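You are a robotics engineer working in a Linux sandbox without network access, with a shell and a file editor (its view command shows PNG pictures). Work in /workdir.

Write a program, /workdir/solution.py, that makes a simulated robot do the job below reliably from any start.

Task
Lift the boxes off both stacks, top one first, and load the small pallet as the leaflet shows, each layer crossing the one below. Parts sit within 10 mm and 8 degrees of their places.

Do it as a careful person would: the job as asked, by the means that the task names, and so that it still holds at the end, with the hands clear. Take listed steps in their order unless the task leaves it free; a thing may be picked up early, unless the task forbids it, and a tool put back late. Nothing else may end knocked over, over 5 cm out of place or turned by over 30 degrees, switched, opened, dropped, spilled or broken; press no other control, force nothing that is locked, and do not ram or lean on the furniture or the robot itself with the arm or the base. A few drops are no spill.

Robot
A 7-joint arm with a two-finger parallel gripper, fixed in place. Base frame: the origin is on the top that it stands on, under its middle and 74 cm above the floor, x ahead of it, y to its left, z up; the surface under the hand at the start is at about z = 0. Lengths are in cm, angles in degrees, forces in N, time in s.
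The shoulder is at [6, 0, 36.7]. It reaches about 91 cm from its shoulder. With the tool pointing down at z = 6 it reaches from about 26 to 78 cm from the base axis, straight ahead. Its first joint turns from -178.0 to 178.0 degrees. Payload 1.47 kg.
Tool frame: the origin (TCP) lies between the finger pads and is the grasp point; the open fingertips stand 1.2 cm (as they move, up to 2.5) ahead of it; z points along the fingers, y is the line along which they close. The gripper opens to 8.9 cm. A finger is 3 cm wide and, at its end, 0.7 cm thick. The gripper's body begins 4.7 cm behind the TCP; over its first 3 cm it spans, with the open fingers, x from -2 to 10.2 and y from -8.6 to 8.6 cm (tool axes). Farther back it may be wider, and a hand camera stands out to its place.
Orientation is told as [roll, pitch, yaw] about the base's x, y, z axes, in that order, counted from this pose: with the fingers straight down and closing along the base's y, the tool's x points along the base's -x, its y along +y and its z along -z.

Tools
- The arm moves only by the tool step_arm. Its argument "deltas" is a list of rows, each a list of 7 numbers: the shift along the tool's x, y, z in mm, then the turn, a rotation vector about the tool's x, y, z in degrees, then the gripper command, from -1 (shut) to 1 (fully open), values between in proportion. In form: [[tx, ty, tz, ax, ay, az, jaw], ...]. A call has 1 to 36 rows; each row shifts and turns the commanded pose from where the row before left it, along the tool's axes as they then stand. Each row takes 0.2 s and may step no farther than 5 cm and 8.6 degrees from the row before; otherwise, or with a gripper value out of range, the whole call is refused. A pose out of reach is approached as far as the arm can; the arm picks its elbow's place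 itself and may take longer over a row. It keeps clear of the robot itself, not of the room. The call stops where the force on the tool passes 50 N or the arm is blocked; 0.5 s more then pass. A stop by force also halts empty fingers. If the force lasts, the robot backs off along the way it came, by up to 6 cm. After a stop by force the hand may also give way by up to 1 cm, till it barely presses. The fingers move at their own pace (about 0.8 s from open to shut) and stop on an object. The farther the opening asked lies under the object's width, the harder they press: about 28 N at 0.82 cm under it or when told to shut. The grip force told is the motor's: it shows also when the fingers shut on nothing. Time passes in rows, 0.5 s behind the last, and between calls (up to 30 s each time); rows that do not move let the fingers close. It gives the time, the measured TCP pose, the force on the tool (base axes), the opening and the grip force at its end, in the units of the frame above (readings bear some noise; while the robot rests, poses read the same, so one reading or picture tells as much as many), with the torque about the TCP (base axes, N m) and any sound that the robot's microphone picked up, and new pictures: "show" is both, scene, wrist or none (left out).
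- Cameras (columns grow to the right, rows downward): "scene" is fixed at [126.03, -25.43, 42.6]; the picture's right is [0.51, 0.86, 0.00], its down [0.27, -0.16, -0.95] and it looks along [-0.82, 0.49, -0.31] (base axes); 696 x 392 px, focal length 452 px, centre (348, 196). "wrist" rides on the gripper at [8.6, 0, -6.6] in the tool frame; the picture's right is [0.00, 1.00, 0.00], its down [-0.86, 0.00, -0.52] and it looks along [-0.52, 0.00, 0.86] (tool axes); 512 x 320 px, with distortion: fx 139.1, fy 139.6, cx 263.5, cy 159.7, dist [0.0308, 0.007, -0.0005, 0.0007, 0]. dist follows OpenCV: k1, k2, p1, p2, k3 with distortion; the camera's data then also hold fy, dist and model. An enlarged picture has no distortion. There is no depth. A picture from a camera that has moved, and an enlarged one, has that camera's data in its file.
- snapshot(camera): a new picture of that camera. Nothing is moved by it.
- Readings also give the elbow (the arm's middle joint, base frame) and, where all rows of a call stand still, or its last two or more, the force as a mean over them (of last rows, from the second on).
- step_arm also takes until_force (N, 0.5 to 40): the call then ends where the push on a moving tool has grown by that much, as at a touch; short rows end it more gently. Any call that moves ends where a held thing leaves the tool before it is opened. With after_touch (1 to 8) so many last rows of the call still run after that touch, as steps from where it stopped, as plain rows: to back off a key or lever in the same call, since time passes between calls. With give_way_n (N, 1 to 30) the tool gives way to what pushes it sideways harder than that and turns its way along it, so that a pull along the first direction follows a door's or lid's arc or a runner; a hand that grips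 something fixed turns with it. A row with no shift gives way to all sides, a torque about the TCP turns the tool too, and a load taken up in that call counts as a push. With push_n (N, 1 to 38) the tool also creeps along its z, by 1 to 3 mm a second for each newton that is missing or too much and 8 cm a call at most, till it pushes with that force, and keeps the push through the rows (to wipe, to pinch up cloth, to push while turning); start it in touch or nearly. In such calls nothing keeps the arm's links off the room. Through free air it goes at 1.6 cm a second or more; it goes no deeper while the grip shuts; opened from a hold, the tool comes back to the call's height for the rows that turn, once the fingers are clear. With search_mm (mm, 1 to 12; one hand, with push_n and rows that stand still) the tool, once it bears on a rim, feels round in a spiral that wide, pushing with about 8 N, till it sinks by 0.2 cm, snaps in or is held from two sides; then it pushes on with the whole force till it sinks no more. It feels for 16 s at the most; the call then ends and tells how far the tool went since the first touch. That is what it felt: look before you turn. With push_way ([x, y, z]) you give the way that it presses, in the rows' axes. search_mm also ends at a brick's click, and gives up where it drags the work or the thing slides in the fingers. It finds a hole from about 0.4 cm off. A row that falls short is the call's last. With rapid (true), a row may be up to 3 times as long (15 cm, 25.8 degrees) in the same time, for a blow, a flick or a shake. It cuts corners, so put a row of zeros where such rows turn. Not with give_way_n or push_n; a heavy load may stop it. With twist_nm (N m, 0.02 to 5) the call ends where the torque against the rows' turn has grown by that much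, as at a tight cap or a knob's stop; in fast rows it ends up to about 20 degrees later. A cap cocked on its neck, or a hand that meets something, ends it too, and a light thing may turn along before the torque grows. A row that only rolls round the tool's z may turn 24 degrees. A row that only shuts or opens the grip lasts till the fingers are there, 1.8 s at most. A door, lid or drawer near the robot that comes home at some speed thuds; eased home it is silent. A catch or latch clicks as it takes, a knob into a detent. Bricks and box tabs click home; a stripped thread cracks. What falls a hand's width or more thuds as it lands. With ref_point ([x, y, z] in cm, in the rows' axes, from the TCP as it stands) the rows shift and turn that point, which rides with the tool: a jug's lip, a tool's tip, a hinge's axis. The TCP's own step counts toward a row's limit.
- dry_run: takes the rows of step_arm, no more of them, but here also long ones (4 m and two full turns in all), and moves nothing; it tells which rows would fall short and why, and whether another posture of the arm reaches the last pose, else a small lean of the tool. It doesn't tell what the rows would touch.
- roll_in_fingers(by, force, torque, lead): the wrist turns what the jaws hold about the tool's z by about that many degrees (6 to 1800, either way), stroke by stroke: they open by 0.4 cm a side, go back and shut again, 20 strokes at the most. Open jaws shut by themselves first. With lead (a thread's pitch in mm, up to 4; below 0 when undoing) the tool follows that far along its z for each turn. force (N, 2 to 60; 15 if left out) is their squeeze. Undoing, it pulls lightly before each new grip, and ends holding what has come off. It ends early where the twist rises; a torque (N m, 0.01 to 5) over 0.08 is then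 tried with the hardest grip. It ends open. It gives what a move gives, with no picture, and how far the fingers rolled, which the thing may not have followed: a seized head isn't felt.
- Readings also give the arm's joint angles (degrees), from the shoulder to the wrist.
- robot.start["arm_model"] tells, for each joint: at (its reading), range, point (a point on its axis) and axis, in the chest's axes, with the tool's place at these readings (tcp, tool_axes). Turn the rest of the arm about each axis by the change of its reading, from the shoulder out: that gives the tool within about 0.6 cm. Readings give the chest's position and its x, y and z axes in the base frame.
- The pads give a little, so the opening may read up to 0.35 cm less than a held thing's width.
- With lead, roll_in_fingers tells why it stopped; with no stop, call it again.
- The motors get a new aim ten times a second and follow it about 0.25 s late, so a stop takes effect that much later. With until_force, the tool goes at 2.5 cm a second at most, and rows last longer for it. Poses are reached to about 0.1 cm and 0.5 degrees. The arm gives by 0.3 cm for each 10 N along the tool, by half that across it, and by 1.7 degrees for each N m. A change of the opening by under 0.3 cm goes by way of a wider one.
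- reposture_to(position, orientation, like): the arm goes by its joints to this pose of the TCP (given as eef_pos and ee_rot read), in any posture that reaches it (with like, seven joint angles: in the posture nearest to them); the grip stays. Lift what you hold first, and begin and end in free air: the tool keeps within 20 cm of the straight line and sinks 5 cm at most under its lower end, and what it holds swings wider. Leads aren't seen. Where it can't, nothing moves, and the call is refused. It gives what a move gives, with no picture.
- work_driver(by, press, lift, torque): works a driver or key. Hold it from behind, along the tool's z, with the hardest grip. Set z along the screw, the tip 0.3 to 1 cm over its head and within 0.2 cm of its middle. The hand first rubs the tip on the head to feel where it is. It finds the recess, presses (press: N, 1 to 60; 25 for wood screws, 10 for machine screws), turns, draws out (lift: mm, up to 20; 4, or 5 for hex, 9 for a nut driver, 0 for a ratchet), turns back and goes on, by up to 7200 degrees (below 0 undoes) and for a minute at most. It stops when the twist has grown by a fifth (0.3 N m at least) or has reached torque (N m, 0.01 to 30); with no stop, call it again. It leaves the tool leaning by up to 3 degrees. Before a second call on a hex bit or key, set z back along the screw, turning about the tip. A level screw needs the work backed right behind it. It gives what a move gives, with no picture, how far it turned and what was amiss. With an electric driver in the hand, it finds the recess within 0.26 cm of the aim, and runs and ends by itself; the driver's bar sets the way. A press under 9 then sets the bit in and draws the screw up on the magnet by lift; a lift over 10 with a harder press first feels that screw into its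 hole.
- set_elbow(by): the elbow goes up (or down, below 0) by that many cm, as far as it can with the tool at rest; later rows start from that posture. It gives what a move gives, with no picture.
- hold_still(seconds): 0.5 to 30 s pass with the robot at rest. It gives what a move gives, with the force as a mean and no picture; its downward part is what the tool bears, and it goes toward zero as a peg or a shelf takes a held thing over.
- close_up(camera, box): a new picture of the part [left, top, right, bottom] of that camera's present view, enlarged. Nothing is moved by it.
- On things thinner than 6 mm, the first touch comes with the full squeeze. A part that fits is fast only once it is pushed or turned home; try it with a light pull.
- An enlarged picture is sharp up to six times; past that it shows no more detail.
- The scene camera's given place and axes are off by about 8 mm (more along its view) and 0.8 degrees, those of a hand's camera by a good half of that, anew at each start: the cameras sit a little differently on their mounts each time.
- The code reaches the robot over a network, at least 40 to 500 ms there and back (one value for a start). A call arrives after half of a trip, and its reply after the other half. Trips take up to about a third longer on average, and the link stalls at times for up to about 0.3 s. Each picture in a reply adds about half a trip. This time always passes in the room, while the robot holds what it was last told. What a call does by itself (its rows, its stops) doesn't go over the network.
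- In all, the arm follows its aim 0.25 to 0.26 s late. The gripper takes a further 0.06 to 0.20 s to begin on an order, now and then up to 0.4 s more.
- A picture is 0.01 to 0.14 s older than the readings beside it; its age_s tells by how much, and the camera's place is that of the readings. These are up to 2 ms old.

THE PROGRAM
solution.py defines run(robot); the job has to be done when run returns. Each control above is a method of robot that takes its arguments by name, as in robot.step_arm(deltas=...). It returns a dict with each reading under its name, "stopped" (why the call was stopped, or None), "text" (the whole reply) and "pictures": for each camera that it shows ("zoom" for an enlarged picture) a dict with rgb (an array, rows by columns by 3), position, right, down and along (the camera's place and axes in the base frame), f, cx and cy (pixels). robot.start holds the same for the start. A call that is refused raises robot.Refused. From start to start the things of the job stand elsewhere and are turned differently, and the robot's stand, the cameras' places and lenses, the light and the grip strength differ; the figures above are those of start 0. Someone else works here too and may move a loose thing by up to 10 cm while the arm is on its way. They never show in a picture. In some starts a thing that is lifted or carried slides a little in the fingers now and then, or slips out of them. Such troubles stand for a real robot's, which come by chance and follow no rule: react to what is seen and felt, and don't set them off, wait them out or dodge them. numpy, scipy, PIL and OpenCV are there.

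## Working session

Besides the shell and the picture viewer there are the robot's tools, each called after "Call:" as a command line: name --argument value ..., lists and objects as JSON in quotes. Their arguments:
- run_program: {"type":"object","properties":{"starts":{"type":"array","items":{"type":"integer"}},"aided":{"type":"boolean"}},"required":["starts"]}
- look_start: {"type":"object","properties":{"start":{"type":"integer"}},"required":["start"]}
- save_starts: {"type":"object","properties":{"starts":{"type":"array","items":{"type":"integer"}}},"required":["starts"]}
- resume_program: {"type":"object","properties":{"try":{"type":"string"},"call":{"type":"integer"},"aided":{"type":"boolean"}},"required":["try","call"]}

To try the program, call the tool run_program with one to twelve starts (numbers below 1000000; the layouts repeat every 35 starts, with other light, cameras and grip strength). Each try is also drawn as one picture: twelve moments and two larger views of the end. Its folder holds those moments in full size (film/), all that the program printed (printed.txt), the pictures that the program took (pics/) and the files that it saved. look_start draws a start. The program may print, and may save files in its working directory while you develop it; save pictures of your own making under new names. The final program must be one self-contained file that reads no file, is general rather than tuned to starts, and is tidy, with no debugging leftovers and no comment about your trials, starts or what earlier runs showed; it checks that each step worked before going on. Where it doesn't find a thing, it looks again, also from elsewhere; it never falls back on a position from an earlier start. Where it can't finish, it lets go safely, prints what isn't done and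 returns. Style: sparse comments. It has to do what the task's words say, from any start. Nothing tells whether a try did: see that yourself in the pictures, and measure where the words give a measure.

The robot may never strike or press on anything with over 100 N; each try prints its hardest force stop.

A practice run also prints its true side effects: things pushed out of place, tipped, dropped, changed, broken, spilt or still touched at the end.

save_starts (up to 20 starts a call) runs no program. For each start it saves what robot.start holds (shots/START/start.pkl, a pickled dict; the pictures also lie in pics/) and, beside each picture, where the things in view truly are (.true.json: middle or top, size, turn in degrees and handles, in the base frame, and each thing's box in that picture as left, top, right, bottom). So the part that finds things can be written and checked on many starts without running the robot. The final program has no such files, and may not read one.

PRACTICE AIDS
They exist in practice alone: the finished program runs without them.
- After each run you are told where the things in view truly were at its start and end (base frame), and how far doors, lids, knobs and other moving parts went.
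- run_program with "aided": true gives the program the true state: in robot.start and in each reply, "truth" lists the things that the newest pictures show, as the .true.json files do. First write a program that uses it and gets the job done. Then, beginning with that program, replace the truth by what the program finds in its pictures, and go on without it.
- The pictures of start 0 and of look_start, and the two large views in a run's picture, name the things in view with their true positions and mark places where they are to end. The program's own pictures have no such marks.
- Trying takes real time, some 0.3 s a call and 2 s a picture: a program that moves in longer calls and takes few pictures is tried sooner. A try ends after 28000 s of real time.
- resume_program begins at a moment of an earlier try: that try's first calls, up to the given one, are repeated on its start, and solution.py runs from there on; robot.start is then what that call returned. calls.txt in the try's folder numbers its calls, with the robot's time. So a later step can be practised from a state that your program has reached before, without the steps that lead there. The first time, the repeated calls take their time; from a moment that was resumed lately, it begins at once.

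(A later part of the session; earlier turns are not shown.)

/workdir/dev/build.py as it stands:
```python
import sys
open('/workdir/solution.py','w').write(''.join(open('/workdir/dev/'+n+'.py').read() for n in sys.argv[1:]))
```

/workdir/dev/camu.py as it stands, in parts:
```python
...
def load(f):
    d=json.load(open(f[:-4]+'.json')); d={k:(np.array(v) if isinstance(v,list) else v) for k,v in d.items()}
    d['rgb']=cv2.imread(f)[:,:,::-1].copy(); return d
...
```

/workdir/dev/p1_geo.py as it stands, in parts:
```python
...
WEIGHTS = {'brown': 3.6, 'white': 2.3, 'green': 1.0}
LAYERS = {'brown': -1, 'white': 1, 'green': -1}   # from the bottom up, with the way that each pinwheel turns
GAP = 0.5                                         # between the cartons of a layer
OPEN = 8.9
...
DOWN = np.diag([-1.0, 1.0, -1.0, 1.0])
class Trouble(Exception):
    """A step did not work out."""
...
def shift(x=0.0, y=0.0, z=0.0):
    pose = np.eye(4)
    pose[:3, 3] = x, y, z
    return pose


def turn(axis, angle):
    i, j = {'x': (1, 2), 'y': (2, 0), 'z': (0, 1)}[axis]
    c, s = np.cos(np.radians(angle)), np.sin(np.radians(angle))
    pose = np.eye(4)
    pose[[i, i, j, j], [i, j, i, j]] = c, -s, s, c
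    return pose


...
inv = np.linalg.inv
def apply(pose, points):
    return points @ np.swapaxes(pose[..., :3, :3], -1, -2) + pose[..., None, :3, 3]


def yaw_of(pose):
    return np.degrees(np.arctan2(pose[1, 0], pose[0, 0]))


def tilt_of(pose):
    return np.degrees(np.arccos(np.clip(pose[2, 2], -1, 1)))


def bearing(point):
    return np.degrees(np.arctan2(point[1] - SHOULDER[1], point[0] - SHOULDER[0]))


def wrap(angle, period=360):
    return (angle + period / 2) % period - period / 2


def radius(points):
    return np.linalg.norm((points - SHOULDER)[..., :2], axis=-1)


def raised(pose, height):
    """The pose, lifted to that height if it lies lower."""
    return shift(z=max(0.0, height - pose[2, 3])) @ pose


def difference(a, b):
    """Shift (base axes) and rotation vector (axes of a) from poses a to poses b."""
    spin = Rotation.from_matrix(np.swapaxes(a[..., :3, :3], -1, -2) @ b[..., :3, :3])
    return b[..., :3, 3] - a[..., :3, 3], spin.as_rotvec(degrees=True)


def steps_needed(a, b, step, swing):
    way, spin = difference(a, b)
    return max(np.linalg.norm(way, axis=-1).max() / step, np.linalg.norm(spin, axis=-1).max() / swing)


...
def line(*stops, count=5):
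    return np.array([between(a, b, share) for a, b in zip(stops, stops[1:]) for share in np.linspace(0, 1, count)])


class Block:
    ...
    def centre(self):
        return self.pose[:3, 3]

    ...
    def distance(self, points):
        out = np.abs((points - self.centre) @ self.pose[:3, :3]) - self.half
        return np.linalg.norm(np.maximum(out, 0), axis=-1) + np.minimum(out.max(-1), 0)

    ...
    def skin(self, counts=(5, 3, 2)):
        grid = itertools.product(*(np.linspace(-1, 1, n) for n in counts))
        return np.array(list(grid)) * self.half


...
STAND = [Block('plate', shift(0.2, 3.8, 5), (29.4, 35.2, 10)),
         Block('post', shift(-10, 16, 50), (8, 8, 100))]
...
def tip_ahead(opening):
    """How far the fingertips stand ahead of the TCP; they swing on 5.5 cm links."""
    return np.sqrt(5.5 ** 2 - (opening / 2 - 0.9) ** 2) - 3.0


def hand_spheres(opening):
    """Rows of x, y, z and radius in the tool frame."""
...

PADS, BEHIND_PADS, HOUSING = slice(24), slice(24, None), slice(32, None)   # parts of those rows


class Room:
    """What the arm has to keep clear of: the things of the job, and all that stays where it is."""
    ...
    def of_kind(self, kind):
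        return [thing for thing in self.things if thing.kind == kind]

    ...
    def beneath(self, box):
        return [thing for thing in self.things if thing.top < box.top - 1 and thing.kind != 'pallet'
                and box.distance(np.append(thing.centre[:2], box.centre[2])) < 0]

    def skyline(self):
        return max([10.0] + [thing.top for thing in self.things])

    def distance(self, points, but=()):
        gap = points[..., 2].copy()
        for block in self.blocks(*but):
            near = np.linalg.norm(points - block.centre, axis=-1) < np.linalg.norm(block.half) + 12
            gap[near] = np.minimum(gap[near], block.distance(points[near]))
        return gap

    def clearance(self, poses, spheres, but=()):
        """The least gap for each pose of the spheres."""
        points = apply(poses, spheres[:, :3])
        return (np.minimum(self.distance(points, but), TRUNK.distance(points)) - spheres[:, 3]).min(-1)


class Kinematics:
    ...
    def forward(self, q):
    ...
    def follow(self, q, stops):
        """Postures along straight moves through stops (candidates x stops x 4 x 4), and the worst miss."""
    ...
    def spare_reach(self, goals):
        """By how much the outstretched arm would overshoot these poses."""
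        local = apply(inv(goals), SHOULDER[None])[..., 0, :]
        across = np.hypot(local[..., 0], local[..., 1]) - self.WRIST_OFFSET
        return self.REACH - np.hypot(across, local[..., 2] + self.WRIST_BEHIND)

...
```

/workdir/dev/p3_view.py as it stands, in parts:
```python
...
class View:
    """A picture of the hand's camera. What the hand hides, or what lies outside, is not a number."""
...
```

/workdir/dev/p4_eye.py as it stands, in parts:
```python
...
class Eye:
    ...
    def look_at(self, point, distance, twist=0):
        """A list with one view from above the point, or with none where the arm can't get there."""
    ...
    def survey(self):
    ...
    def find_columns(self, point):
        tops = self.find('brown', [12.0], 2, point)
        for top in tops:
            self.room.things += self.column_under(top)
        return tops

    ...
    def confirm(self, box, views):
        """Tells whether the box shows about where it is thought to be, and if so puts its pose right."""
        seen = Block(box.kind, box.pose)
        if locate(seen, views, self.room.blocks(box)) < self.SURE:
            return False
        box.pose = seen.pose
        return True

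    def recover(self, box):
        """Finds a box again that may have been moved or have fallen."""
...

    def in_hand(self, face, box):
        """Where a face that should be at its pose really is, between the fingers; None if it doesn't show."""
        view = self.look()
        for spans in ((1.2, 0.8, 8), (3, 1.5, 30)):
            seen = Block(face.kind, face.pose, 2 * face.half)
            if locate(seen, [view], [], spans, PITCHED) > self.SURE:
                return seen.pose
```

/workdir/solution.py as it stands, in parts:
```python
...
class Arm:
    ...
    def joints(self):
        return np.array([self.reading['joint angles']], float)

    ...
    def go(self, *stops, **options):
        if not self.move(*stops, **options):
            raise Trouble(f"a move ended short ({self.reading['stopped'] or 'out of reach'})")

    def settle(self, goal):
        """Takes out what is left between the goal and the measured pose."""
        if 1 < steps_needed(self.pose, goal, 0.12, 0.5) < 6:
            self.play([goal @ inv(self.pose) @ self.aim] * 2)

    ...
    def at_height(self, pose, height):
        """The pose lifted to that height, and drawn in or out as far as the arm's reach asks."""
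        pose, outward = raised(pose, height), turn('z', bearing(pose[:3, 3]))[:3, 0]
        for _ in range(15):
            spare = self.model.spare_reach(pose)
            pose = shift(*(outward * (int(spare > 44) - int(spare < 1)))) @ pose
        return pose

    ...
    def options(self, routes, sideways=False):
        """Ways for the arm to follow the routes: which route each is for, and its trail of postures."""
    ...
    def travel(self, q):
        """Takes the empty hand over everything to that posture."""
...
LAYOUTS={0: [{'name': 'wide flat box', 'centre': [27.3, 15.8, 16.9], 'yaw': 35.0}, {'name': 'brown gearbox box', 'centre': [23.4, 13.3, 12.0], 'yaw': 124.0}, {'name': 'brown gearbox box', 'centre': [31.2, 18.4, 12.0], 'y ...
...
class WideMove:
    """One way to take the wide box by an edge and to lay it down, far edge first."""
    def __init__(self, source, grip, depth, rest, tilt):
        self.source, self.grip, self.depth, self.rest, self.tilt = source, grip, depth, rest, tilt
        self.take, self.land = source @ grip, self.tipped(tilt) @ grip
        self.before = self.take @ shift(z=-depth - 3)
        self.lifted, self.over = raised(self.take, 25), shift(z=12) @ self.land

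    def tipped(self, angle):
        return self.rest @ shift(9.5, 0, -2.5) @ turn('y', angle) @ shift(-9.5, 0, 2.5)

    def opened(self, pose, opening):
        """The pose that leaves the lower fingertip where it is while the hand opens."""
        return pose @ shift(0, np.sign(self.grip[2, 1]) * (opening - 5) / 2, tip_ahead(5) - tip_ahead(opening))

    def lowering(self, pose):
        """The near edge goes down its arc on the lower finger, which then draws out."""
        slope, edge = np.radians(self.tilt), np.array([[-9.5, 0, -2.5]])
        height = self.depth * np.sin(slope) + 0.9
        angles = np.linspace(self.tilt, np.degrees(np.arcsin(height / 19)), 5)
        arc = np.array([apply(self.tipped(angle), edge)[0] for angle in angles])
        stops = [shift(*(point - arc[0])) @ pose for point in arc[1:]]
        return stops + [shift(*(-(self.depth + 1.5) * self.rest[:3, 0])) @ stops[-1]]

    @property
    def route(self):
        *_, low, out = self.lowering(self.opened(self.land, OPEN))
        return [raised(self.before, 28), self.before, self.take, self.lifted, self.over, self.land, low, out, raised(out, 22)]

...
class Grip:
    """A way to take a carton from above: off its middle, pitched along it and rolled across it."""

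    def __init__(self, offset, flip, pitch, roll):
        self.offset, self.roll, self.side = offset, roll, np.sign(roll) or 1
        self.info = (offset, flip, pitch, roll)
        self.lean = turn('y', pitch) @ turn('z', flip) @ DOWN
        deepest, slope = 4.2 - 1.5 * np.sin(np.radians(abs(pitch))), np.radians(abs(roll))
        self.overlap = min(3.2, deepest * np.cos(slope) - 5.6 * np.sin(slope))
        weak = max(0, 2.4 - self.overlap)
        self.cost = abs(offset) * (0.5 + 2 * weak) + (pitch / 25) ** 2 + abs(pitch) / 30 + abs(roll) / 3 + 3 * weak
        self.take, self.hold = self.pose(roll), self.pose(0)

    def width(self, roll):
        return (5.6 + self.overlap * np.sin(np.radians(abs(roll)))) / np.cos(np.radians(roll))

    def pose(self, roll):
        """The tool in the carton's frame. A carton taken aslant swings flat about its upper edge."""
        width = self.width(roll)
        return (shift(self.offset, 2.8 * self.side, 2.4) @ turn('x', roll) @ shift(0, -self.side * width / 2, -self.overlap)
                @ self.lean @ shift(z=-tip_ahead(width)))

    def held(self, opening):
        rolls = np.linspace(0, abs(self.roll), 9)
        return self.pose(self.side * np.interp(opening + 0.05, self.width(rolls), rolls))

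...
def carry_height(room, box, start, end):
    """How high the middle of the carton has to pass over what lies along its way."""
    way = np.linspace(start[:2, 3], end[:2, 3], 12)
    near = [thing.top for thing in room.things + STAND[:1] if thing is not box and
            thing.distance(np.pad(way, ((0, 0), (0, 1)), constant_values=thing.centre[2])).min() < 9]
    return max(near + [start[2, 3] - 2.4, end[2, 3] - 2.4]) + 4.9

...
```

```bash
cd /workdir; python3 - <<'E'
s=open('dev/p1_geo.py').read()
s=s.replace('''        return [thing for thing in self.things if thing.top < box.top - 1 and thing.kind != 'pallet'
                and box.distance(np.append(thing.centre[:2], box.centre[2])) < 0]
''','''        """The boxes under this one that are still to be loaded."""
        return [thing for thing in self.things if thing.kind in ORDER[ORDER.index(box.kind) + 1:]
                and box.distance(np.append(thing.centre[:2], box.centre[2])) < 0]
''')
s=s.replace("""GAP = 0.5   ""","""ORDER = ['wide', *LAYERS]
GAP = 0.5   """)
s=s.replace("""PADS, BEHIND_PADS, HOUSING = slice(24), slice(24, None), slice(32, None)   # parts of those rows
""","""PADS, BEHIND_PADS, HOUSING = slice(24), slice(24, None), slice(32, None)   # parts of those rows
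CAMERA = np.array([[8.6, 0, -6.6]])
""")
open('dev/p1_geo.py','w').write(s)
E
cat > dev/p5_plan.py <<'E'


# ---------------------------------------------------------------- planning

class WideMove:
    """One way to take the wide box by an edge and to lay it down, far edge first.

    The box's frame is turned so that the hand comes along its x.
    """
    FACE = shift(-7) @ turn('z', 90) @ turn('x', -90)

    def __init__(self, source, hold, place, tilt):
        self.source, self.hold, self.place, self.tilt = source, hold, place, tilt

    @property
    def depth(self):
        return 9.5 + apply(self.hold, np.array([[x, 0, tip_ahead(5)] for x in (-1.5, 1.5)]))[:, 0].max()

    @property
    def take(self):
        return self.source @ self.hold

    @property
    def before(self):
        return self.take @ shift(z=-self.depth - 3)

    @property
    def land(self):
        return self.tipped(self.tilt) @ self.hold

    def tipped(self, angle):
        return self.place @ shift(9.5, 0, -2.5) @ turn('y', angle) @ shift(-9.5, 0, 2.5)

    def opened(self, pose, opening, before=5):
        """The pose that leaves the lower fingertip where it is while the hand opens."""
        return pose @ shift(0, np.sign(self.hold[2, 1]) * (opening - before) / 2, tip_ahead(before) - tip_ahead(opening))

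    def lowering(self, pose):
        """The near edge goes down its arc on the lower finger, which then draws out."""
        height = self.depth * np.sin(np.radians(self.tilt)) + 0.9
        angles = np.linspace(self.tilt, np.degrees(np.arcsin(height / 19)), 5)
        arc = np.vstack([apply(self.tipped(angle), np.array([[-9.5, 0, -2.5]])) for angle in angles])
        stops = [shift(*(point - arc[0])) @ pose for point in arc[1:]]
        return stops + [shift(*(-(self.depth + 1.5) * self.place[:3, 0])) @ stops[-1]]

    @property
    def route(self):
        *_, low, out = self.lowering(self.opened(self.land, OPEN))
        return [raised(self.before, 28), self.before, self.take, raised(self.take, 25),
                shift(z=12) @ self.land, self.land, low, out, raised(out, 22)]


def best_first(arm, choices, but, spheres=None, sideways=False):
    """Of (merit, route, label), those that the arm can follow: their labels and first postures, the best first."""
    if not choices:
        return []
    which, trails = arm.options([route for _, route, _ in choices], sideways)
    ease = arm.model.ease(trails, arm.room, spheres, but)
    merit = np.array([choices[i][0] for i in which]) + np.minimum(ease, 4) - np.abs(np.diff(trails, axis=1)).sum((1, 2)) / 400
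    return [(choices[which[i]][2], trails[i, 0]) for i in np.argsort(-merit) if ease[i] > 0.5]


def plan_wide(arm, room, box, place):
    hand, choices = hand_spheres(OPEN), []
    for side, skew, roll in itertools.product(range(0, 360, 90), (0, -20, 20, -38, 38), (-90, 90)):
        source = box.pose @ turn('z', side)
        depths = np.arange(2.6 - 1.5 * abs(np.sin(np.radians(skew))), 1.3, -0.1)
        holds = np.array([shift(depth - 9.5) @ turn('z', skew) @ shift(-tip_ahead(5)) @ turn('y', 90) @ turn('z', roll)
                          for depth in depths])
        lower_tip = np.array([[x, -np.sign(roll) * 3.2, tip_ahead(5), 0] for x in (-1.5, 0, 1.5)])
        fits = np.minimum(room.clearance(source @ holds, lower_tip, [box]) + 0.3,
                          room.clearance(source @ holds, hand[BEHIND_PADS])) > 0.7
        if not fits.any():
            continue
        depth, hold = depths[fits][0], holds[fits][0]
        laden = np.vstack([hand[BEHIND_PADS], np.pad(apply(inv(hold), box.skin((5, 5, 2))), ((0, 0), (0, 1)))])
        for heading, tilt in itertools.product(range(0, 360, 90), (24, 33, 42)):
            move = WideMove(source, hold, place @ turn('z', heading), tilt)
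            route = move.route
            if arm.model.spare_reach(np.array(route)).min() < 0.5:
                continue
            gap = min(room.clearance(line(*route[:2]), hand).min(),
                      room.clearance(line(*route[1:4]), hand[BEHIND_PADS], [box]).min(),
                      room.clearance(line(*route[3:6], count=7), laden, [box, *room.of_kind('pallet')]).min(),
                      room.clearance(line(*route[5:]), hand[BEHIND_PADS], [box]).min())
            if gap > 0.5:
                choices.append((2 * min(gap, 2) + 2 * depth - abs(skew) / 30 - tilt / 15, route, move))
    return best_first(arm, sorted(choices, key=lambda choice: -choice[0])[:60], [box], sideways=True)


def plan_push(arm, room, box, place):
    """Ways to push the side of the wide box that sticks out most, with the flanks of the open fingers."""
    hand, choices = hand_spheres(OPEN), []
    for side, lean, flip in itertools.product(range(0, 360, 90), (0, 20), (0, 180)):
        frame = place @ turn('z', side)
        seen = inv(frame) @ box.pose
        excess = 4.8 * abs(np.sin(np.radians(wrap(yaw_of(seen), 90)))) - seen[0, 3]
        end = frame @ shift(-9.5, seen[1, 3], 2.5) @ turn('y', lean) @ shift(-1.5, 0, -2.2) @ turn('z', flip) @ DOWN
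        start = shift(*(-(excess + 1) * frame[:3, 0])) @ end
        route = [arm.at_height(start, room.skyline() + 4), start, end]
        gap = room.clearance(line(*route), hand, [box]).min()
        if excess > 0.25 and gap > 0.6:
            choices.append((10 * excess + min(gap, 2) - lean / 20, route, route))
    return best_first(arm, choices, [box])


def slots(pallet, kind):
    corner = shift(LAYERS[kind] * (5.6 + GAP) / 2, (13 + GAP) / 2, 4.15 + 4.8 * ORDER.index(kind))
    return [pallet.pose @ turn('z', angle) @ corner for angle in range(0, 360, 90)]


def misfit(box, place):
    """Up to 1 counts as well placed."""
    angle = wrap(yaw_of(box.pose) - yaw_of(place), 90 if box.kind == 'wide' else 180)
    return max(np.linalg.norm(box.centre - place[:3, 3]) / 0.5, abs(angle) / 3.5)


class Grip:
    """A way to take a carton from above: off its middle, pitched along it and rolled across it."""

    def __init__(self, offset, flip, pitch, roll):
        self.offset, self.roll, self.side = offset, roll, np.sign(roll) or 1
        self.lean = turn('y', pitch) @ turn('z', flip) @ DOWN
        deepest, slope = 4.2 - 1.5 * np.sin(np.radians(abs(pitch))), np.radians(abs(roll))
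        self.overlap = min(3.2, deepest * np.cos(slope) - 5.6 * np.sin(slope))
        weak = max(0, 2.4 - self.overlap)
        self.cost = abs(offset) * (0.5 + 2 * weak) + (pitch / 25) ** 2 + abs(pitch) / 30 + abs(roll) / 3 + 3 * weak
        self.take, self.hold = self.pose(roll), self.pose(0)

    def width(self, roll):
        return (5.6 + self.overlap * np.sin(np.radians(abs(roll)))) / np.cos(np.radians(roll))

    def pose(self, roll):
        """The tool in the carton's frame. A carton taken aslant swings flat about its upper edge."""
        width = self.width(roll)
        return (shift(self.offset, 2.8 * self.side, 2.4) @ turn('x', roll) @ shift(0, -self.side * width / 2, -self.overlap)
                @ self.lean @ shift(z=-tip_ahead(width)))

    def held(self, opening):
        rolls = np.linspace(0, abs(self.roll), 9)
        return self.pose(self.side * np.interp(opening + 0.05, self.width(rolls), rolls))

    def suits(self, kind):
        """It has to bear the carton's torque, and the camera has to see the carton's top."""
        return (self.overlap > 0.55 and abs(self.offset) * WEIGHTS[kind] < 5.4 * self.overlap
                and apply(self.hold, CAMERA)[0, 2] > 4.4)


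def either_way(*values):
    return [0] + [sign * value for value in values for sign in (1, -1)]


GRIPS = list(itertools.starmap(Grip, itertools.product(either_way(1.8, 3, 4.5), (0, 180), either_way(15, 30, 45),
                                                       either_way(8, 14, 19, 23, 26, 29, 32))))


def carry_height(room, box, start, end):
    """How high the middle of the carton has to pass over what lies along its way."""
    way = np.linspace(start[:2, 3], end[:2, 3], 12)
    near = [thing.top for thing in room.things + STAND[:1] if thing is not box
            and thing.distance(np.pad(way, ((0, 0), (0, 1)), constant_values=thing.centre[2])).min() < 9]
    return max(near + [start[2, 3] - 2.4, end[2, 3] - 2.4]) + 4.9


def plan_carton(arm, room, box, places):
    """Ways to bring the carton to one of the places, the best first: the grip, the place and the first posture."""
    grips = [grip for grip in GRIPS if grip.suits(box.kind)]
    takes, holds = box.pose @ np.array([grip.take for grip in grips]), np.array([grip.hold for grip in grips])
    hand, fingers = hand_spheres(OPEN), hand_spheres(8.0)[PADS]

    def strain(poses, backs):
        but = [box] + [thing for thing in room.things if thing.top < poses[0, 2, 3] - 1]
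        gap = np.min([np.minimum(room.clearance(poses @ shift(z=-back), fingers, but) + 0.4,
                                 room.clearance(poses @ shift(z=-back), hand[BEHIND_PADS], [box] * (poses is not takes)))
                      for back in backs], 0)
        spare = arm.model.spare_reach(poses)
        return np.where((gap > 0.6) & (spare > 0.3),
                        3 * np.maximum(0, 1.5 - gap) + np.maximum(0, 2 - spare) + np.maximum(0, spare - 42), np.inf)

    ends = [place @ turn('z', end) for place in places for end in (0, 180)]
    twists = [abs(wrap(yaw_of(end) - bearing(end[:3, 3]) - yaw_of(box.pose) + bearing(box.centre))) for end in ends]
    inboard = takes[:, :3, 0] @ turn('z', bearing(box.centre))[:3, 0] < -0.5
    costs = np.array([strain(end @ holds, [0]) + twist / 120 for end, twist in zip(ends, twists)])
    costs += strain(takes, [0, 4, 8]) + inboard + [grip.cost for grip in grips]
    costs[costs > np.sort(costs, axis=0)[1]] = np.inf
    order = np.argsort(costs, axis=None)[:min(np.isfinite(costs).sum(), 400)]
    found = []
    for first in range(0, len(order), 25):
        batch, routes = list(zip(*np.unravel_index(order[first:first + 25], costs.shape))), []
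        if found and found[0][0] < costs[batch[0]] + 0.5:
            break
        for e, g in batch:
            take, put, height = takes[g], ends[e] @ holds[g], carry_height(room, box, box.pose, ends[e])
            routes.append([arm.at_height(take @ shift(z=-8.5), room.skyline() + 4), take @ shift(z=-8.5), take,
                           arm.at_height(take, take[2, 3] + height - box.centre[2]),
                           shift(z=height - ends[e][2, 3]) @ put, put, put @ shift(z=-8)])
        which, trails = arm.options(routes)
        for i, trail, ease in zip(which, trails, arm.model.ease(trails, room, hand[HOUSING], [box])):
            e, g = batch[i]
            if ease > 0.3:
                cost = costs[e, g] + 2 * max(0, 2.5 - ease) + np.abs(trail[:, [2, 6]]).max(0).sum() / 300
                found.append((cost, (grips[g], ends[e]), trail[0]))
        found.sort(key=lambda entry: entry[0])
    return [entry[1:] for entry in found]
E
cat > dev/p6_job.py <<'E'


# ---------------------------------------------------------------- the job

class Job:
    def __init__(self, robot):
        self.room = Room()
        self.arm = Arm(robot, self.room)
        self.eye = Eye(self.arm, self.room)
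        self.undone = list(ORDER)

    @property
    def pallet(self):
        return self.room.of_kind('pallet')[0]

    def work(self):
        self.eye.survey()
        for kind in ORDER:
            self.load_layer(kind) if kind in LAYERS else self.load_wide()
            self.undone.remove(kind)

    def begin(self, plans):
        """Takes the hand to the start of the best plan that it can get to."""
        for plan, posture in plans:
            if self.arm.travel(posture):
                return plan
        raise Trouble('the arm has no way to get at a box')

    def let_go(self):
        """Sets down what the hand may hold, draws it back and opens it."""
        arm = self.arm
        if arm.holds(5):
            arm.move(shift(z=3 - arm.aim[2, 3]) @ arm.aim, step=0.5, until_force=3)
            arm.grip(8.0)
        arm.move(arm.aim @ shift(z=-6), step=1.5, until_force=15)
        arm.grip(OPEN)

    def load_wide(self):
        box, place = self.room.of_kind('wide')[0], self.pallet.pose @ shift(z=4.05)
        source = box.centre
        for attempt in range(9):
            try:
                self.carry_wide(box, place) if box.top > 12 else self.push_wide(box, place)
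            except Trouble:
                self.let_go()
            self.eye.recover(box)
            if misfit(box, place) < 1 + attempt / 12:
                break
            source = box.centre if box.top > 12 else source
        else:
            raise Trouble('the wide box does not lie at its place')
        self.room.things = [thing for thing in self.room.things
                            if thing.kind not in LAYERS or np.linalg.norm((thing.centre - source)[:2]) > 8]
        self.eye.views = []
        self.eye.find_columns(source)

    def carry_wide(self, box, place):
        arm = self.arm
        move = self.begin(plan_wide(arm, self.room, box, place))
        arm.go(move.before)
        face = self.eye.face(Block('wide', move.source @ move.FACE, (19, 5, 5)))
        if face is None or steps_needed(face, move.source @ move.FACE, 0.8, 3) > 1:
            raise Trouble('the wide box is not where it was')
        box.pose = move.source = face @ inv(move.FACE)
        arm.go(move.before)
        arm.settle(move.before)
        arm.go(move.take, step=1, until_force=8)
        arm.grip(0)
        arm.go(shift(z=1.5) @ move.take, step=0.5)
        arm.go(raised(move.take, 25), step=2.5)
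        self.feel_wide(move)
        arm.go(shift(z=12) @ move.land, step=2.5)
        box.pose = move.place
        self.feel_wide(move)
        arm.go(shift(z=2.5) @ move.land, step=2.5)
        arm.move(shift(z=-2) @ move.land, step=0.3, until_force=1.5)
        arm.grip(5.6)
        openings = list(np.linspace(5.6, OPEN, 9)[1:])
        arm.play([move.opened(arm.aim, opening, 5.6) for opening in openings], openings)
        *arc, out = move.lowering(arm.aim)
        arm.move(*arc, step=0.7, until_force=6)
        arm.go(out, step=0.6)
        arm.go(raised(out, 22))

    def feel_wide(self, move):
        """Finds out how the wide box sits in the fingers."""
        if not self.arm.holds(5):
            raise Trouble('the wide box is not in the hand')
        face = self.eye.face(Block('wide', self.arm.pose @ inv(move.hold) @ move.FACE, (19, 5, 5)))
        if face is not None:
            move.hold = move.FACE @ inv(face) @ self.arm.pose

    def push_wide(self, box, place):
        _, start, end = self.begin(plan_push(self.arm, self.room, box, place))
        self.arm.go(start, step=1.5, until_force=5)
        self.arm.settle(start)
        self.arm.go(end, end, step=0.3, until_force=10)
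        self.arm.go(start, raised(start, 14), step=1.5)

    def load_layer(self, kind):
        boxes, places = self.room.of_kind(kind), slots(self.pallet, kind)
        tries = dict.fromkeys(boxes, 0)
        for _ in range(20):
            tasks = self.tasks(tries, places)
            if not tasks:
                self.inspect(boxes)
                tasks = self.tasks(tries, places)
                if not tasks:
                    return
            plans = ((box, plan_carton(self.arm, self.room, box, free)) for box, free in tasks)
            box, plans = next(((box, ways) for box, ways in plans if ways), (None, []))
            grip, place = self.begin(plans)
            tries[box] += min(misfit(box, slot) for slot in places) < 4
            try:
                self.carry_carton(box, grip, place)
            except Trouble:
                self.let_go()
                self.eye.recover(box)
        raise Trouble(f'the {kind} boxes do not sit at their places')

    def tasks(self, tries, places):
        """The cartons that have yet to be moved, the most urgent first, each with the places open to it."""
        loose, free, crooked = list(tries), [], []
        for place in places:
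            box = min(tries, key=lambda box: misfit(box, place))
            if misfit(box, place) > 6:
                free.append(place)
                continue
            loose.remove(box)
            if misfit(box, place) > 1 + 0.25 * tries[box]:
                crooked.append((box, [place]))
        loose.sort(key=lambda box: min(np.linalg.norm((box.centre - self.pallet.centre)[:2]), 90 - radius(box.centre)))
        return crooked + [(box, free) for box in loose]

    def inspect(self, boxes):
        views = self.eye.look_at(np.append(self.pallet.centre[:2], boxes[0].top), 22)
        for box in boxes:
            if not (views and self.eye.confirm(box, views)):
                self.eye.recover(box)

    def carry_carton(self, box, grip, place):
        arm, planned = self.arm, box.pose
        arm.jaw = OPEN if grip.roll else 8.0
        arm.go(planned @ grip.take @ shift(z=-8.5))
        if not self.eye.confirm(box, [self.eye.look()]):
            raise Trouble('the carton is not where it was')
        if steps_needed(planned, box.pose, 0.8, 4) > 1:
            return
        take, height = box.pose @ grip.take, carry_height(self.room, box, box.pose, place) + 2
        arm.go(take @ shift(z=-6))
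        arm.go(take, step=1.2, until_force=8)
        arm.settle(take)
        arm.grip(0)
        if not arm.holds(5.6):
            raise Trouble('the fingers did not get the carton')
        arm.go(box.pose @ shift(0, -grip.roll / 16, 2.5) @ grip.take, step=0.8)
        arm.go(arm.at_height(take, take[2, 3] + height - box.centre[2]), step=2.5)
        hold = self.feel_carton(box, grip.held(arm.opening))
        arm.go(raised(place, height) @ hold)
        box.pose = place
        self.lay(place, self.feel_carton(box, hold))
        if not self.eye.confirm(box, [self.eye.look()]):
            raise Trouble('the carton is not where it was put')

    def feel_carton(self, box, hold):
        """Finds out how the carton sits in the fingers."""
        if not self.arm.holds(5.6):
            raise Trouble('the carton is not in the hand')
        top = self.eye.face(Block(box.kind, self.arm.pose @ inv(hold)))
        return hold if top is None else inv(top) @ self.arm.pose

    def lay(self, place, hold):
        """Comes down a little outside the place, slides in, and sinks till the carton is borne."""
        arm, put = self.arm, place @ hold
        outside = shift(*((place[:2, 3] - self.pallet.centre[:2]) * 0.06))
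        arm.go(shift(z=5.8) @ outside @ put)
        arm.go(shift(z=0.8) @ outside @ put, step=1, until_force=5)
        arm.go(shift(z=0.8) @ put, step=0.5)
        arm.settle(shift(z=0.8) @ put)
        arm.move(shift(z=-1.8) @ arm.aim, step=0.25, until_force=2.5)
        arm.grip(8.0)
        arm.go(put @ shift(z=-8), step=2)


def run(robot):
    job = Job(robot)
    try:
        job.work()
    except (Trouble, robot.Refused) as trouble:
        job.let_go()
        print(f"Stopped: {trouble}. Not done: loading the {', '.join(job.undone)} boxes.")
    job.arm.move(job.arm.at_height(job.arm.aim, 36), until_force=15)
E
python3 - <<'E'
s=open('/workdir/dev/p4_eye.py').read()
s=s.replace('''    def in_hand(self, face, box):
        """Where a face that should be at its pose really is, between the fingers; None if it doesn't show."""''','''    def face(self, face):
        """The true pose of a face that lies about there, square to the fingers; None if it doesn't show."""''')
open('/workdir/dev/p4_eye.py','w').write(s)
E
cat > dev/x_dev.py <<'E'


# DEV harness
import pickle, time, traceback
np.set_printoptions(precision=2, suppress=True, linewidth=250)
KIND={'wide':'wide','brow':'brown','whit':'white','gree':'green','smal':'pallet'}
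class D: f=None; truth=[]; pics=[]; arm=None; fits=[]; last={}
def log(*a):
    print('%.0f'%D.arm.reading['clock'],*a,file=D.f,flush=True)
def truth_err(kind,pose,size=None):
    if kind=='wide' and size is not None and size[1]<3: pose=pose@inv(WideMove.FACE)
    T=[t for t in D.truth if KIND.get(t['name'][:4])==kind]
    if not T: return 'no truth'
    t=min(T,key=lambda t:np.linalg.norm(t['centre']-pose[:3,3]))
    e=pose[:3,3]-t['centre']
    return 'err %.2f %s yaw %.1f tilt %.0f/%s'%(np.linalg.norm(e),e,wrap(yaw_of(pose)-t['yaw'],90 if kind=='wide' else 180),tilt_of(pose),t['tilt'])
_look=Eye.look
def look(self):
    rows, columns = self.arm.robot.start['pictures']['wrist']['rgb'].shape[:2]
    r=self.arm.robot.close_up(camera='wrist', box=[0, 0, columns, rows]); D.truth=r.get('truth',[])
    p=r['pictures']['zoom']; D.pics.append((p,self.arm.pose,self.arm.opening,D.truth,self.arm.reading['clock']))
    v=View(p,self.camera,self.arm.pose,self.arm.opening); v.n=len(D.pics)-1
    return v
Eye.look=look
_locate=locate
def locate(block,views,others,spans=(1.5,1.5,8),ways=FLAT):
    p0=block.pose; s=_locate(block,views,others,spans,ways)
    import sys
    who=sys._getframe(1).f_code.co_name
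    if who!='scan' or s>0.5:
        d=difference(p0,block.pose)
        log('    %s<%s %s pic %s sup %.2f moved %s %s | %s'%(who,sys._getframe(2).f_code.co_name,block.kind,[v.n for v in views],s,d[0]@p0[:3,:3],d[1].round(0),truth_err(block.kind,block.pose,block.half) if who!='scan' else block.centre))
    if who!='scan':
        c=views[0].camera
        D.fits.append(dict(who=who+'<'+sys._getframe(2).f_code.co_name,kind=block.kind,size=2*block.half,start=p0,end=block.pose,pics=[v.n for v in views],others=[(o.kind,o.pose,2*o.half) for o in others],spans=spans,ways=ways,mount=c.mount,cast=c.cast,sup=s))
    return s
def traced(cls,name,describe=lambda *a:''):
    f=getattr(cls,name)
    def g(self,*a,**k):
        log(name,describe(self,*a))
        try: return f(self,*a,**k)
        except Trouble as e:
            if not getattr(e,'told',0):
                e.told=1; r=D.arm.reading; tb=traceback.extract_tb(e.__traceback__)
                log('!! TROUBLE',e,'|',[t.line[:60] for t in tb if t.name not in('g','go')][-1],r['eef_pos'],'o',r['opening'],'F',r['contact_force'],r.get('sound',''))
            raise
    setattr(cls,name,g)
traced(Job,'carry_carton',lambda s,b,g,p:'%s %s o%g R%d p%.0f -> %s q %s'%(b.kind,b.centre,g.offset,g.roll,np.degrees(np.arcsin(-g.lean[0,2])),p[:2,3],D.arm.joints[0].round().astype(int)))
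for n in('carry_wide','push_wide','let_go','inspect','load_wide','load_layer'): traced(Job,n)
for n in('survey','recover','find','map_table'): traced(Eye,n)
_begin=Job.begin
def begin(self,plans):
    p=_begin(self,plans)
    if isinstance(p,WideMove): log('   wide plan depth %.1f tilt %d skew %.0f heading %.0f'%(p.depth,p.tilt,np.degrees(np.arctan2(p.hold[1,2],p.hold[0,2])),wrap(yaw_of(p.place)-yaw_of(self.pallet.pose))),D.arm.joints[0].round())
    return p
Job.begin=begin
_play=Arm.play
def play(self,poses,jaws=None,**k):
    ok=_play(self,poses,jaws,**k); r=self.reading
    if r.get('sound') or (not ok and k.get('until_force',9)>2.6): log('      stop:',(r['stopped'] or '')[:70],r['eef_pos'],'goal',poses[-1][:3,3],'F',r['contact_force'],'o',r['opening'],r.get('sound') or '')
    return ok
Arm.play=play
_init=Job.__init__
def init(self,robot):
    _init(self,robot); D.arm=self.arm; D.job=self
Job.__init__=init
_run=run
def run(robot):
    D.f=open('log.txt','w'); D.pics=[]; D.fits=[]; t=time.process_time()
    try: _run(robot)
    except Exception: log(traceback.format_exc()); raise
    finally:
        c=D.job.eye.camera; log('END cpu %.0f pics %d'%(time.process_time()-t,len(D.pics)),D.job.undone,'mount',*difference(np.eye(4),c.mount),'cast',c.cast,[(b.kind,b.centre,2*b.half) for b in D.job.room.fixtures[2:]+[D.job.eye.table]])
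        pickle.dump((D.pics,D.fits),open('pics.pkl','wb'))
E
cat > dev/b.sh <<'E'
#!/bin/sh
python3 /workdir/dev/build.py p1_geo p2_arm p3_view p4_eye p5_plan p6_job "$@" && python3 -c "import ast;ast.parse(open('/workdir/solution.py').read())"
E
chmod +x dev/b.sh
cat > dev/t_plan.py <<'E'
import sys,pickle,time
for n in ('p1_geo','p2_arm','p3_view','p4_eye','p5_plan','p6_job','x_layouts'): exec(open(f'/workdir/dev/{n}.py').read())
KIND={'wide':'wide','brow':'brown','whit':'white','gree':'green','smal':'pallet'}
class R: pass
def setup(k):
    r=R(); r.start=pickle.load(open(f'/workdir/shots/{k}/start.pkl','rb')); job=Job(r); room=job.room; T=LAYOUTS[k]
    room.things=[Block(KIND[t['name'][:4]],shift(*t['centre'])@turn('z',t['yaw'])) for t in T if t['name'][:4] in KIND]
    P=job.pallet; bench=shift(*P.centre[:2])@turn('z',yaw_of(P.pose)); L=[t for t in T if 'leaflet' in t['name']]
    lp=shift(*L[0]['centre'][:2])@turn('z',L[0]['yaw']) if L else bench@shift(16,30)
    room.fixtures+=[Block('leaflet',lp@shift(0,-2,13.3)@turn('x',60)),Block('wall',bench@shift(0,61),(240,10,130))]
    job.bench=bench
    return job
if __name__=='__main__':
  for k in map(int,sys.argv[1:]):
    job=setup(k); arm,room,pal=job.arm,job.room,job.pallet; t=time.time(); out=[]
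    w=room.of_kind('wide')[0]; place=pal.pose@shift(z=4.05); P=plan_wide(arm,room,w,place)
    if P:
        m=P[0][0]; hand=hand_spheres(OPEN); r=m.route
        gap=min(room.clearance(line(*r[:2]),hand).min(),room.clearance(line(*r[1:]),hand[BEHIND_PADS],[w]).min())
        radio=Block('r',job.bench@shift(-62,42,10),(8,8,20)); q,_=arm.model.follow(P[0][1][None],np.array([r])); pts=arm.model.forward(q[0])[1]
        out.append('W n%d d%.1f s%.0f t%d h%.0f g%.1f radio %.0f'%(len(P),m.depth,np.degrees(np.arctan2(m.hold[1,2],m.hold[0,2])),m.tilt,wrap(yaw_of(m.place)-yaw_of(pal.pose)),gap,radio.distance(pts).min()-6))
    else: out.append('W NONE')
    ok=''
    for a in range(0,360,90):
        w.pose=place@turn('z',a)@shift(-0.8); ok+='+' if plan_push(arm,room,w,place) else '-'
    out.append(ok); w.pose=place
    for kind in LAYERS:
        tries=dict.fromkeys(room.of_kind(kind),0); places=slots(pal,kind)
        while (tasks:=job.tasks(tries,places)):
            b,P=next(((b,P) for b,free in tasks if (P:=plan_carton(arm,room,b,free))),(None,None))
            if b is None: b,free=tasks[0]; out.append(kind+' NONE r%.0f'%radius(b.centre)); b.pose=free[0]; continue
            (g,end),q=P[0]; pitch=np.degrees(np.arcsin(-g.lean[0,2]))
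            if abs(pitch)>16 or abs(g.roll)>8 or abs(g.offset)>3: out.append('%s r%.0f o%g p%.0f R%d'%(kind[0],radius(b.centre),g.offset,pitch,g.roll))
            b.pose=end
    print(k,'%.0fs'%(time.time()-t),' | '.join(out),flush=True)
E
export OMP_NUM_THREADS=1 OPENBLAS_NUM_THREADS=1; (python3 dev/t_plan.py $(seq 0 2 34) > tmp/a.txt 2>&1 & python3 dev/t_plan.py $(seq 1 2 34) > tmp/b.txt 2>&1; wait); sort -n tmp/a.txt tmp/b.txt
```

```text
0 7s W n556 d2.6 s0 t24 h90 g2.8 radio 48 | ++-+ | b r77 o0 p15 R14 | b r22 o1.8 p30 R8 | w r77 o0 p15 R14 | w r64 o0 p-0 R-14 | w r22 o3 p15 R14 | g r77 o0 p15 R14 | g r64 o0 p-0 R-14 | g r22 o-1.8 p-30 R8
1 5s W n45 d1.6 s0 t24 h90 g2.8 radio 31 | ++++
2 5s W n34 d2.6 s20 t24 h90 g2.8 radio 62 | ++-+ | w r31 o-4.5 p-15 R0 | g r31 o-4.5 p-15 R0 | g r23 o3 p-0 R-14
3 5s W n135 d1.6 s0 t24 h90 g2.9 radio 31 | ++-+
4 6s W n240 d1.6 s0 t24 h90 g2.8 radio 31 | ++++
5 6s W n237 d1.6 s0 t24 h90 g2.9 radio 31 | ++-+
6 7s W n131 d2.6 s20 t24 h90 g2.8 radio 43 | ++-+ | b r82 o0 p-0 R26 | b r27 o4.5 p-0 R0 | w r82 o0 p-0 R26 | green NONE r82
7 6s W n98 d1.5 s0 t24 h90 g2.9 radio 38 | -+++ | b r61 o-4.5 p30 R0 | w r61 o1.8 p30 R0
8 6s W n418 d2.6 s0 t24 h90 g2.8 radio 30 | ++-+
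9 6s W n239 d1.6 s0 t24 h90 g3.0 radio 34 | -+++
10 6s W n418 d2.6 s0 t24 h90 g2.8 radio 31 | ++-+
11 5s W n90 d2.6 s38 t24 h90 g2.2 radio 41 | ++++ | b r83 o0 p15 R26 | w r83 o0 p15 R29 | g r83 o1.8 p15 R29
12 6s W n300 d2.6 s-20 t24 h90 g2.8 radio 32 | ++-+ | w r27 o-4.5 p-0 R0 | w r25 o1.8 p-15 R14
13 6s W n401 d2.5 s0 t24 h90 g2.9 radio 30 | ++++ | b r80 o0 p-30 R0 | g r80 o0 p-30 R0
14 6s W n417 d2.6 s0 t24 h90 g2.8 radio 31 | ++++ | b r22 o1.8 p-15 R14
15 6s W n254 d2.6 s0 t24 h90 g2.8 radio 33 | +++-
16 5s W n100 d1.6 s0 t24 h90 g3.1 radio 28 | -+-+ | b r78 o0 p15 R14 | w r77 o0 p15 R14 | w r31 o-4.5 p-15 R0 | g r78 o0 p15 R14 | g r32 o-4.5 p-15 R0
17 5s W n214 d1.5 s0 t24 h90 g3.2 radio 48 | -+++ | b r80 o0 p30 R0 | w r80 o0 p30 R0 | g r80 o0 p30 R0
18 5s W n51 d1.6 s0 t24 h90 g3.2 radio 31 | -+-+ | w r33 o0 p-15 R-14 | w r53 o4.5 p15 R-8 | g r34 o3 p15 R-14 | g r53 o4.5 p15 R0
19 6s W n283 d1.6 s0 t24 h90 g3.2 radio 48 | ++-+
20 5s W n257 d2.6 s-20 t24 h90 g2.8 radio 29 | ++++
21 5s W n110 d1.6 s0 t24 h90 g2.7 radio 24 | ++++
22 5s W n128 d1.6 s0 t24 h90 g3.2 radio 48 | ++++ | b r82 o1.8 p30 R19 | w r82 o0 p-0 R26 | g r82 o0 p-0 R29
23 6s W n405 d2.6 s0 t24 h90 g2.8 radio 48 | ++-+ | b r81 o4.5 p30 R0 | w r81 o4.5 p30 R0 | g r81 o3 p30 R8 | g r64 o-4.5 p-15 R0 | g r22 o1.8 p15 R14
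24 5s W n123 d1.5 s0 t24 h90 g2.9 radio 32 | -+-+
25 5s W n88 d1.6 s0 t24 h90 g2.8 radio 29 | ++++ | b r81 o0 p30 R0 | w r81 o1.8 p30 R0 | g r81 o3 p30 R0
26 6s W n415 d2.6 s0 t24 h90 g2.8 radio 31 | ++++
27 7s W n615 d2.6 s0 t24 h90 g2.8 radio 41 | -+-+ | b r82 o0 p-30 R0 | b r27 o0 p30 R0 | b r18 o3 p15 R14 | w r82 o0 p-30 R0 | w r18 o3 p15 R14 | g r82 o-1.8 p-30 R0 | g r18 o1.8 p30 R8
28 6s W n332 d2.6 s0 t33 h90 g3.2 radio 25 | ++-+ | b r82 o0 p-0 R-26 | b r21 o-3 p-15 R14 | w r82 o0 p-0 R-26 | w r21 o-1.8 p-30 R8 | g r82 o3 p15 R-26 | g r21 o-1.8 p-30 R8
29 6s W n260 d2.6 s20 t24 h90 g2.8 radio 48 | ++-+ | b r82 o0 p-0 R-26 | w r82 o0 p-0 R-29 | g r82 o0 p-0 R-32
30 5s W n186 d1.6 s0 t24 h90 g2.8 radio 29 | ++++
31 5s W n192 d2.6 s-20 t24 h90 g2.8 radio 29 | ++++
32 5s W n61 d2.6 s-38 t24 h90 g2.2 radio 39 | --++ | b r20 o3 p15 R14 | w r30 o4.5 p-0 R0 | w r20 o1.8 p30 R8 | g r20 o1.8 p30 R8
33 5s W n175 d1.5 s0 t24 h90 g3.2 radio 44 | ++++ | b r82 o-1.8 p-30 R0 | w r82 o-1.8 p-30 R0 | g r82 o-1.8 p-30 R0 | g r25 o4.5 p-0 R0
34 6s W n414 d2.6 s0 t24 h90 g2.8 radio 48 | -+++ | b r83 o0 p-30 R0 | w r83 o-1.8 p-30 R0 | g r83 o-1.8 p-30 R0
```

```bash
cd /workdir; dev/b.sh x_dev; wc -l solution.py
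```

```text
1251 solution.py
```

Call:
run_program --starts '[141,145]' --aided true

```text
start 141: the program ran to its end; ended at 99 s after 47 calls; force stops 0; side effects: none; picture: runs/017_start141/film.png
truly, at the start (base frame, cm): wide flat box middle [7.4, -38.3, 16.9], turned -3.0 degrees; brown gearbox box middle [2.8, -37.9, 12.0], turned 86.0 degrees; brown gearbox box middle [12.1, -38.6, 12.0], turned 85.0 degrees; brown gearbox box middle [56.1, -22.4, 12.0], turned -43.0 degrees; brown gearbox box middle [53.5, -40.5, 12.0], turned -61.0 degrees; white coupling box middle [2.7, -37.7, 7.2], turned 86.0 degrees; white coupling box middle [12.1, -38.4, 7.2], turned 86.0 degrees; white coupling box middle [56.4, -22.5, 7.2], turned -43.0 degrees; white coupling box middle [53.3, -40.4, 7.2], turned -62.0 degrees; green filter box middle [2.7, -37.9, 2.4], turned 85.0 degrees; green filter box middle [12.2, -38.8, 2.4], turned 85.0 degrees; green filter box middle [56.3, -22.6, 2.4], turned -43.0 degrees; green filter box middle [53.3, -40.2, 2.4], turned -60.0 degrees
truly, at the end (base frame, cm): wide flat box middle [31.9, -27.7, 5.6], turned 90.0 degrees; brown gearbox box middle [2.8, -37.9, 12.0], turned 86.0 degrees; brown gearbox box middle [12.1, -38.6, 12.0], turned 85.0 degrees; brown gearbox box middle [56.1, -22.4, 12.0], turned -43.0 degrees; brown gearbox box middle [53.5, -40.5, 12.0], turned -61.0 degrees; white coupling box middle [2.7, -37.7, 7.2], turned 86.0 degrees; white coupling box middle [12.1, -38.4, 7.2], turned 86.0 degrees; white coupling box middle [56.4, -22.5, 7.2], turned -43.0 degrees; white coupling box middle [53.3, -40.4, 7.2], turned -62.0 degrees; green filter box middle [2.7, -37.9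, 2.4], turned 85.0 degrees; green filter box middle [12.2, -38.8, 2.4], turned 85.0 degrees; green filter box middle [56.3, -22.6, 2.4], turned -43.0 degrees; green filter box middle [53.3, -40.2, 2.4], turned -60.0 degrees
Stopped: the arm found no way to its next posture. Not done: loading the wide, brown, white, green boxes.

start 145: the program ran to its end; ended at 1112 s after 426 calls; force stops 0; side effects: none; picture: runs/017_start145/film.png
truly, at the start (base frame, cm): wide flat box middle [25.2, -18.8, 16.9], turned 67.0 degrees; brown gearbox box middle [23.3, -23.0, 12.0], turned 157.0 degrees; brown gearbox box middle [27.1, -14.5, 12.0], turned 155.0 degrees; brown gearbox box middle [52.1, 23.5, 12.0], turned 75.0 degrees; brown gearbox box middle [66.6, 14.7, 12.0], turned 85.0 degrees; white coupling box middle [23.1, -23.1, 7.2], turned 157.0 degrees; white coupling box middle [26.9, -14.4, 7.2], turned 156.0 degrees; white coupling box middle [52.1, 23.8, 7.2], turned 75.0 degrees; white coupling box middle [66.6, 14.6, 7.2], turned 85.0 degrees; green filter box middle [23.3, -23.1, 2.4], turned 156.0 degrees; green filter box middle [27.3, -14.4, 2.4], turned 155.0 degrees; green filter box middle [52.1, 23.8, 2.4], turned 75.0 degrees; green filter box middle [66.5, 14.4, 2.4], turned 86.0 degrees
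truly, at the end (base frame, cm): wide flat box middle [42.5, 3.1, 5.6], turned 135.0 degrees; brown gearbox box middle [39.7, -4.1, 10.4], turned -45.0 degrees; brown gearbox box middle [35.7, 5.7, 10.4], turned -135.0 degrees; brown gearbox box middle [49.1, -0.1, 10.4], turned 45.0 degrees; brown gearbox box middle [44.9, 9.8, 10.4], turned 135.0 degrees; white coupling box middle [35.5, 0.2, 15.2], turned 136.0 degrees; white coupling box middle [40.0, 9.9, 15.2], turned -135.0 degrees; white coupling box middle [44.4, -4.6, 15.2], turned 45.0 degrees; white coupling box middle [49.4, 5.8, 17.5], turned 135.0 degrees; green filter box middle [23.3, -23.1, 2.4], turned 156.0 degrees; green filter box middle [27.3, -14.4, 2.4], turned 155.0 degrees; green filter box middle [51.1, -1.6, 20.3], turned 52.0 degrees; green filter box middle [66.5, 14.4, 2.4], turned 86.0 degrees
Stopped: a green box was not found. Not done: loading the green boxes.
```

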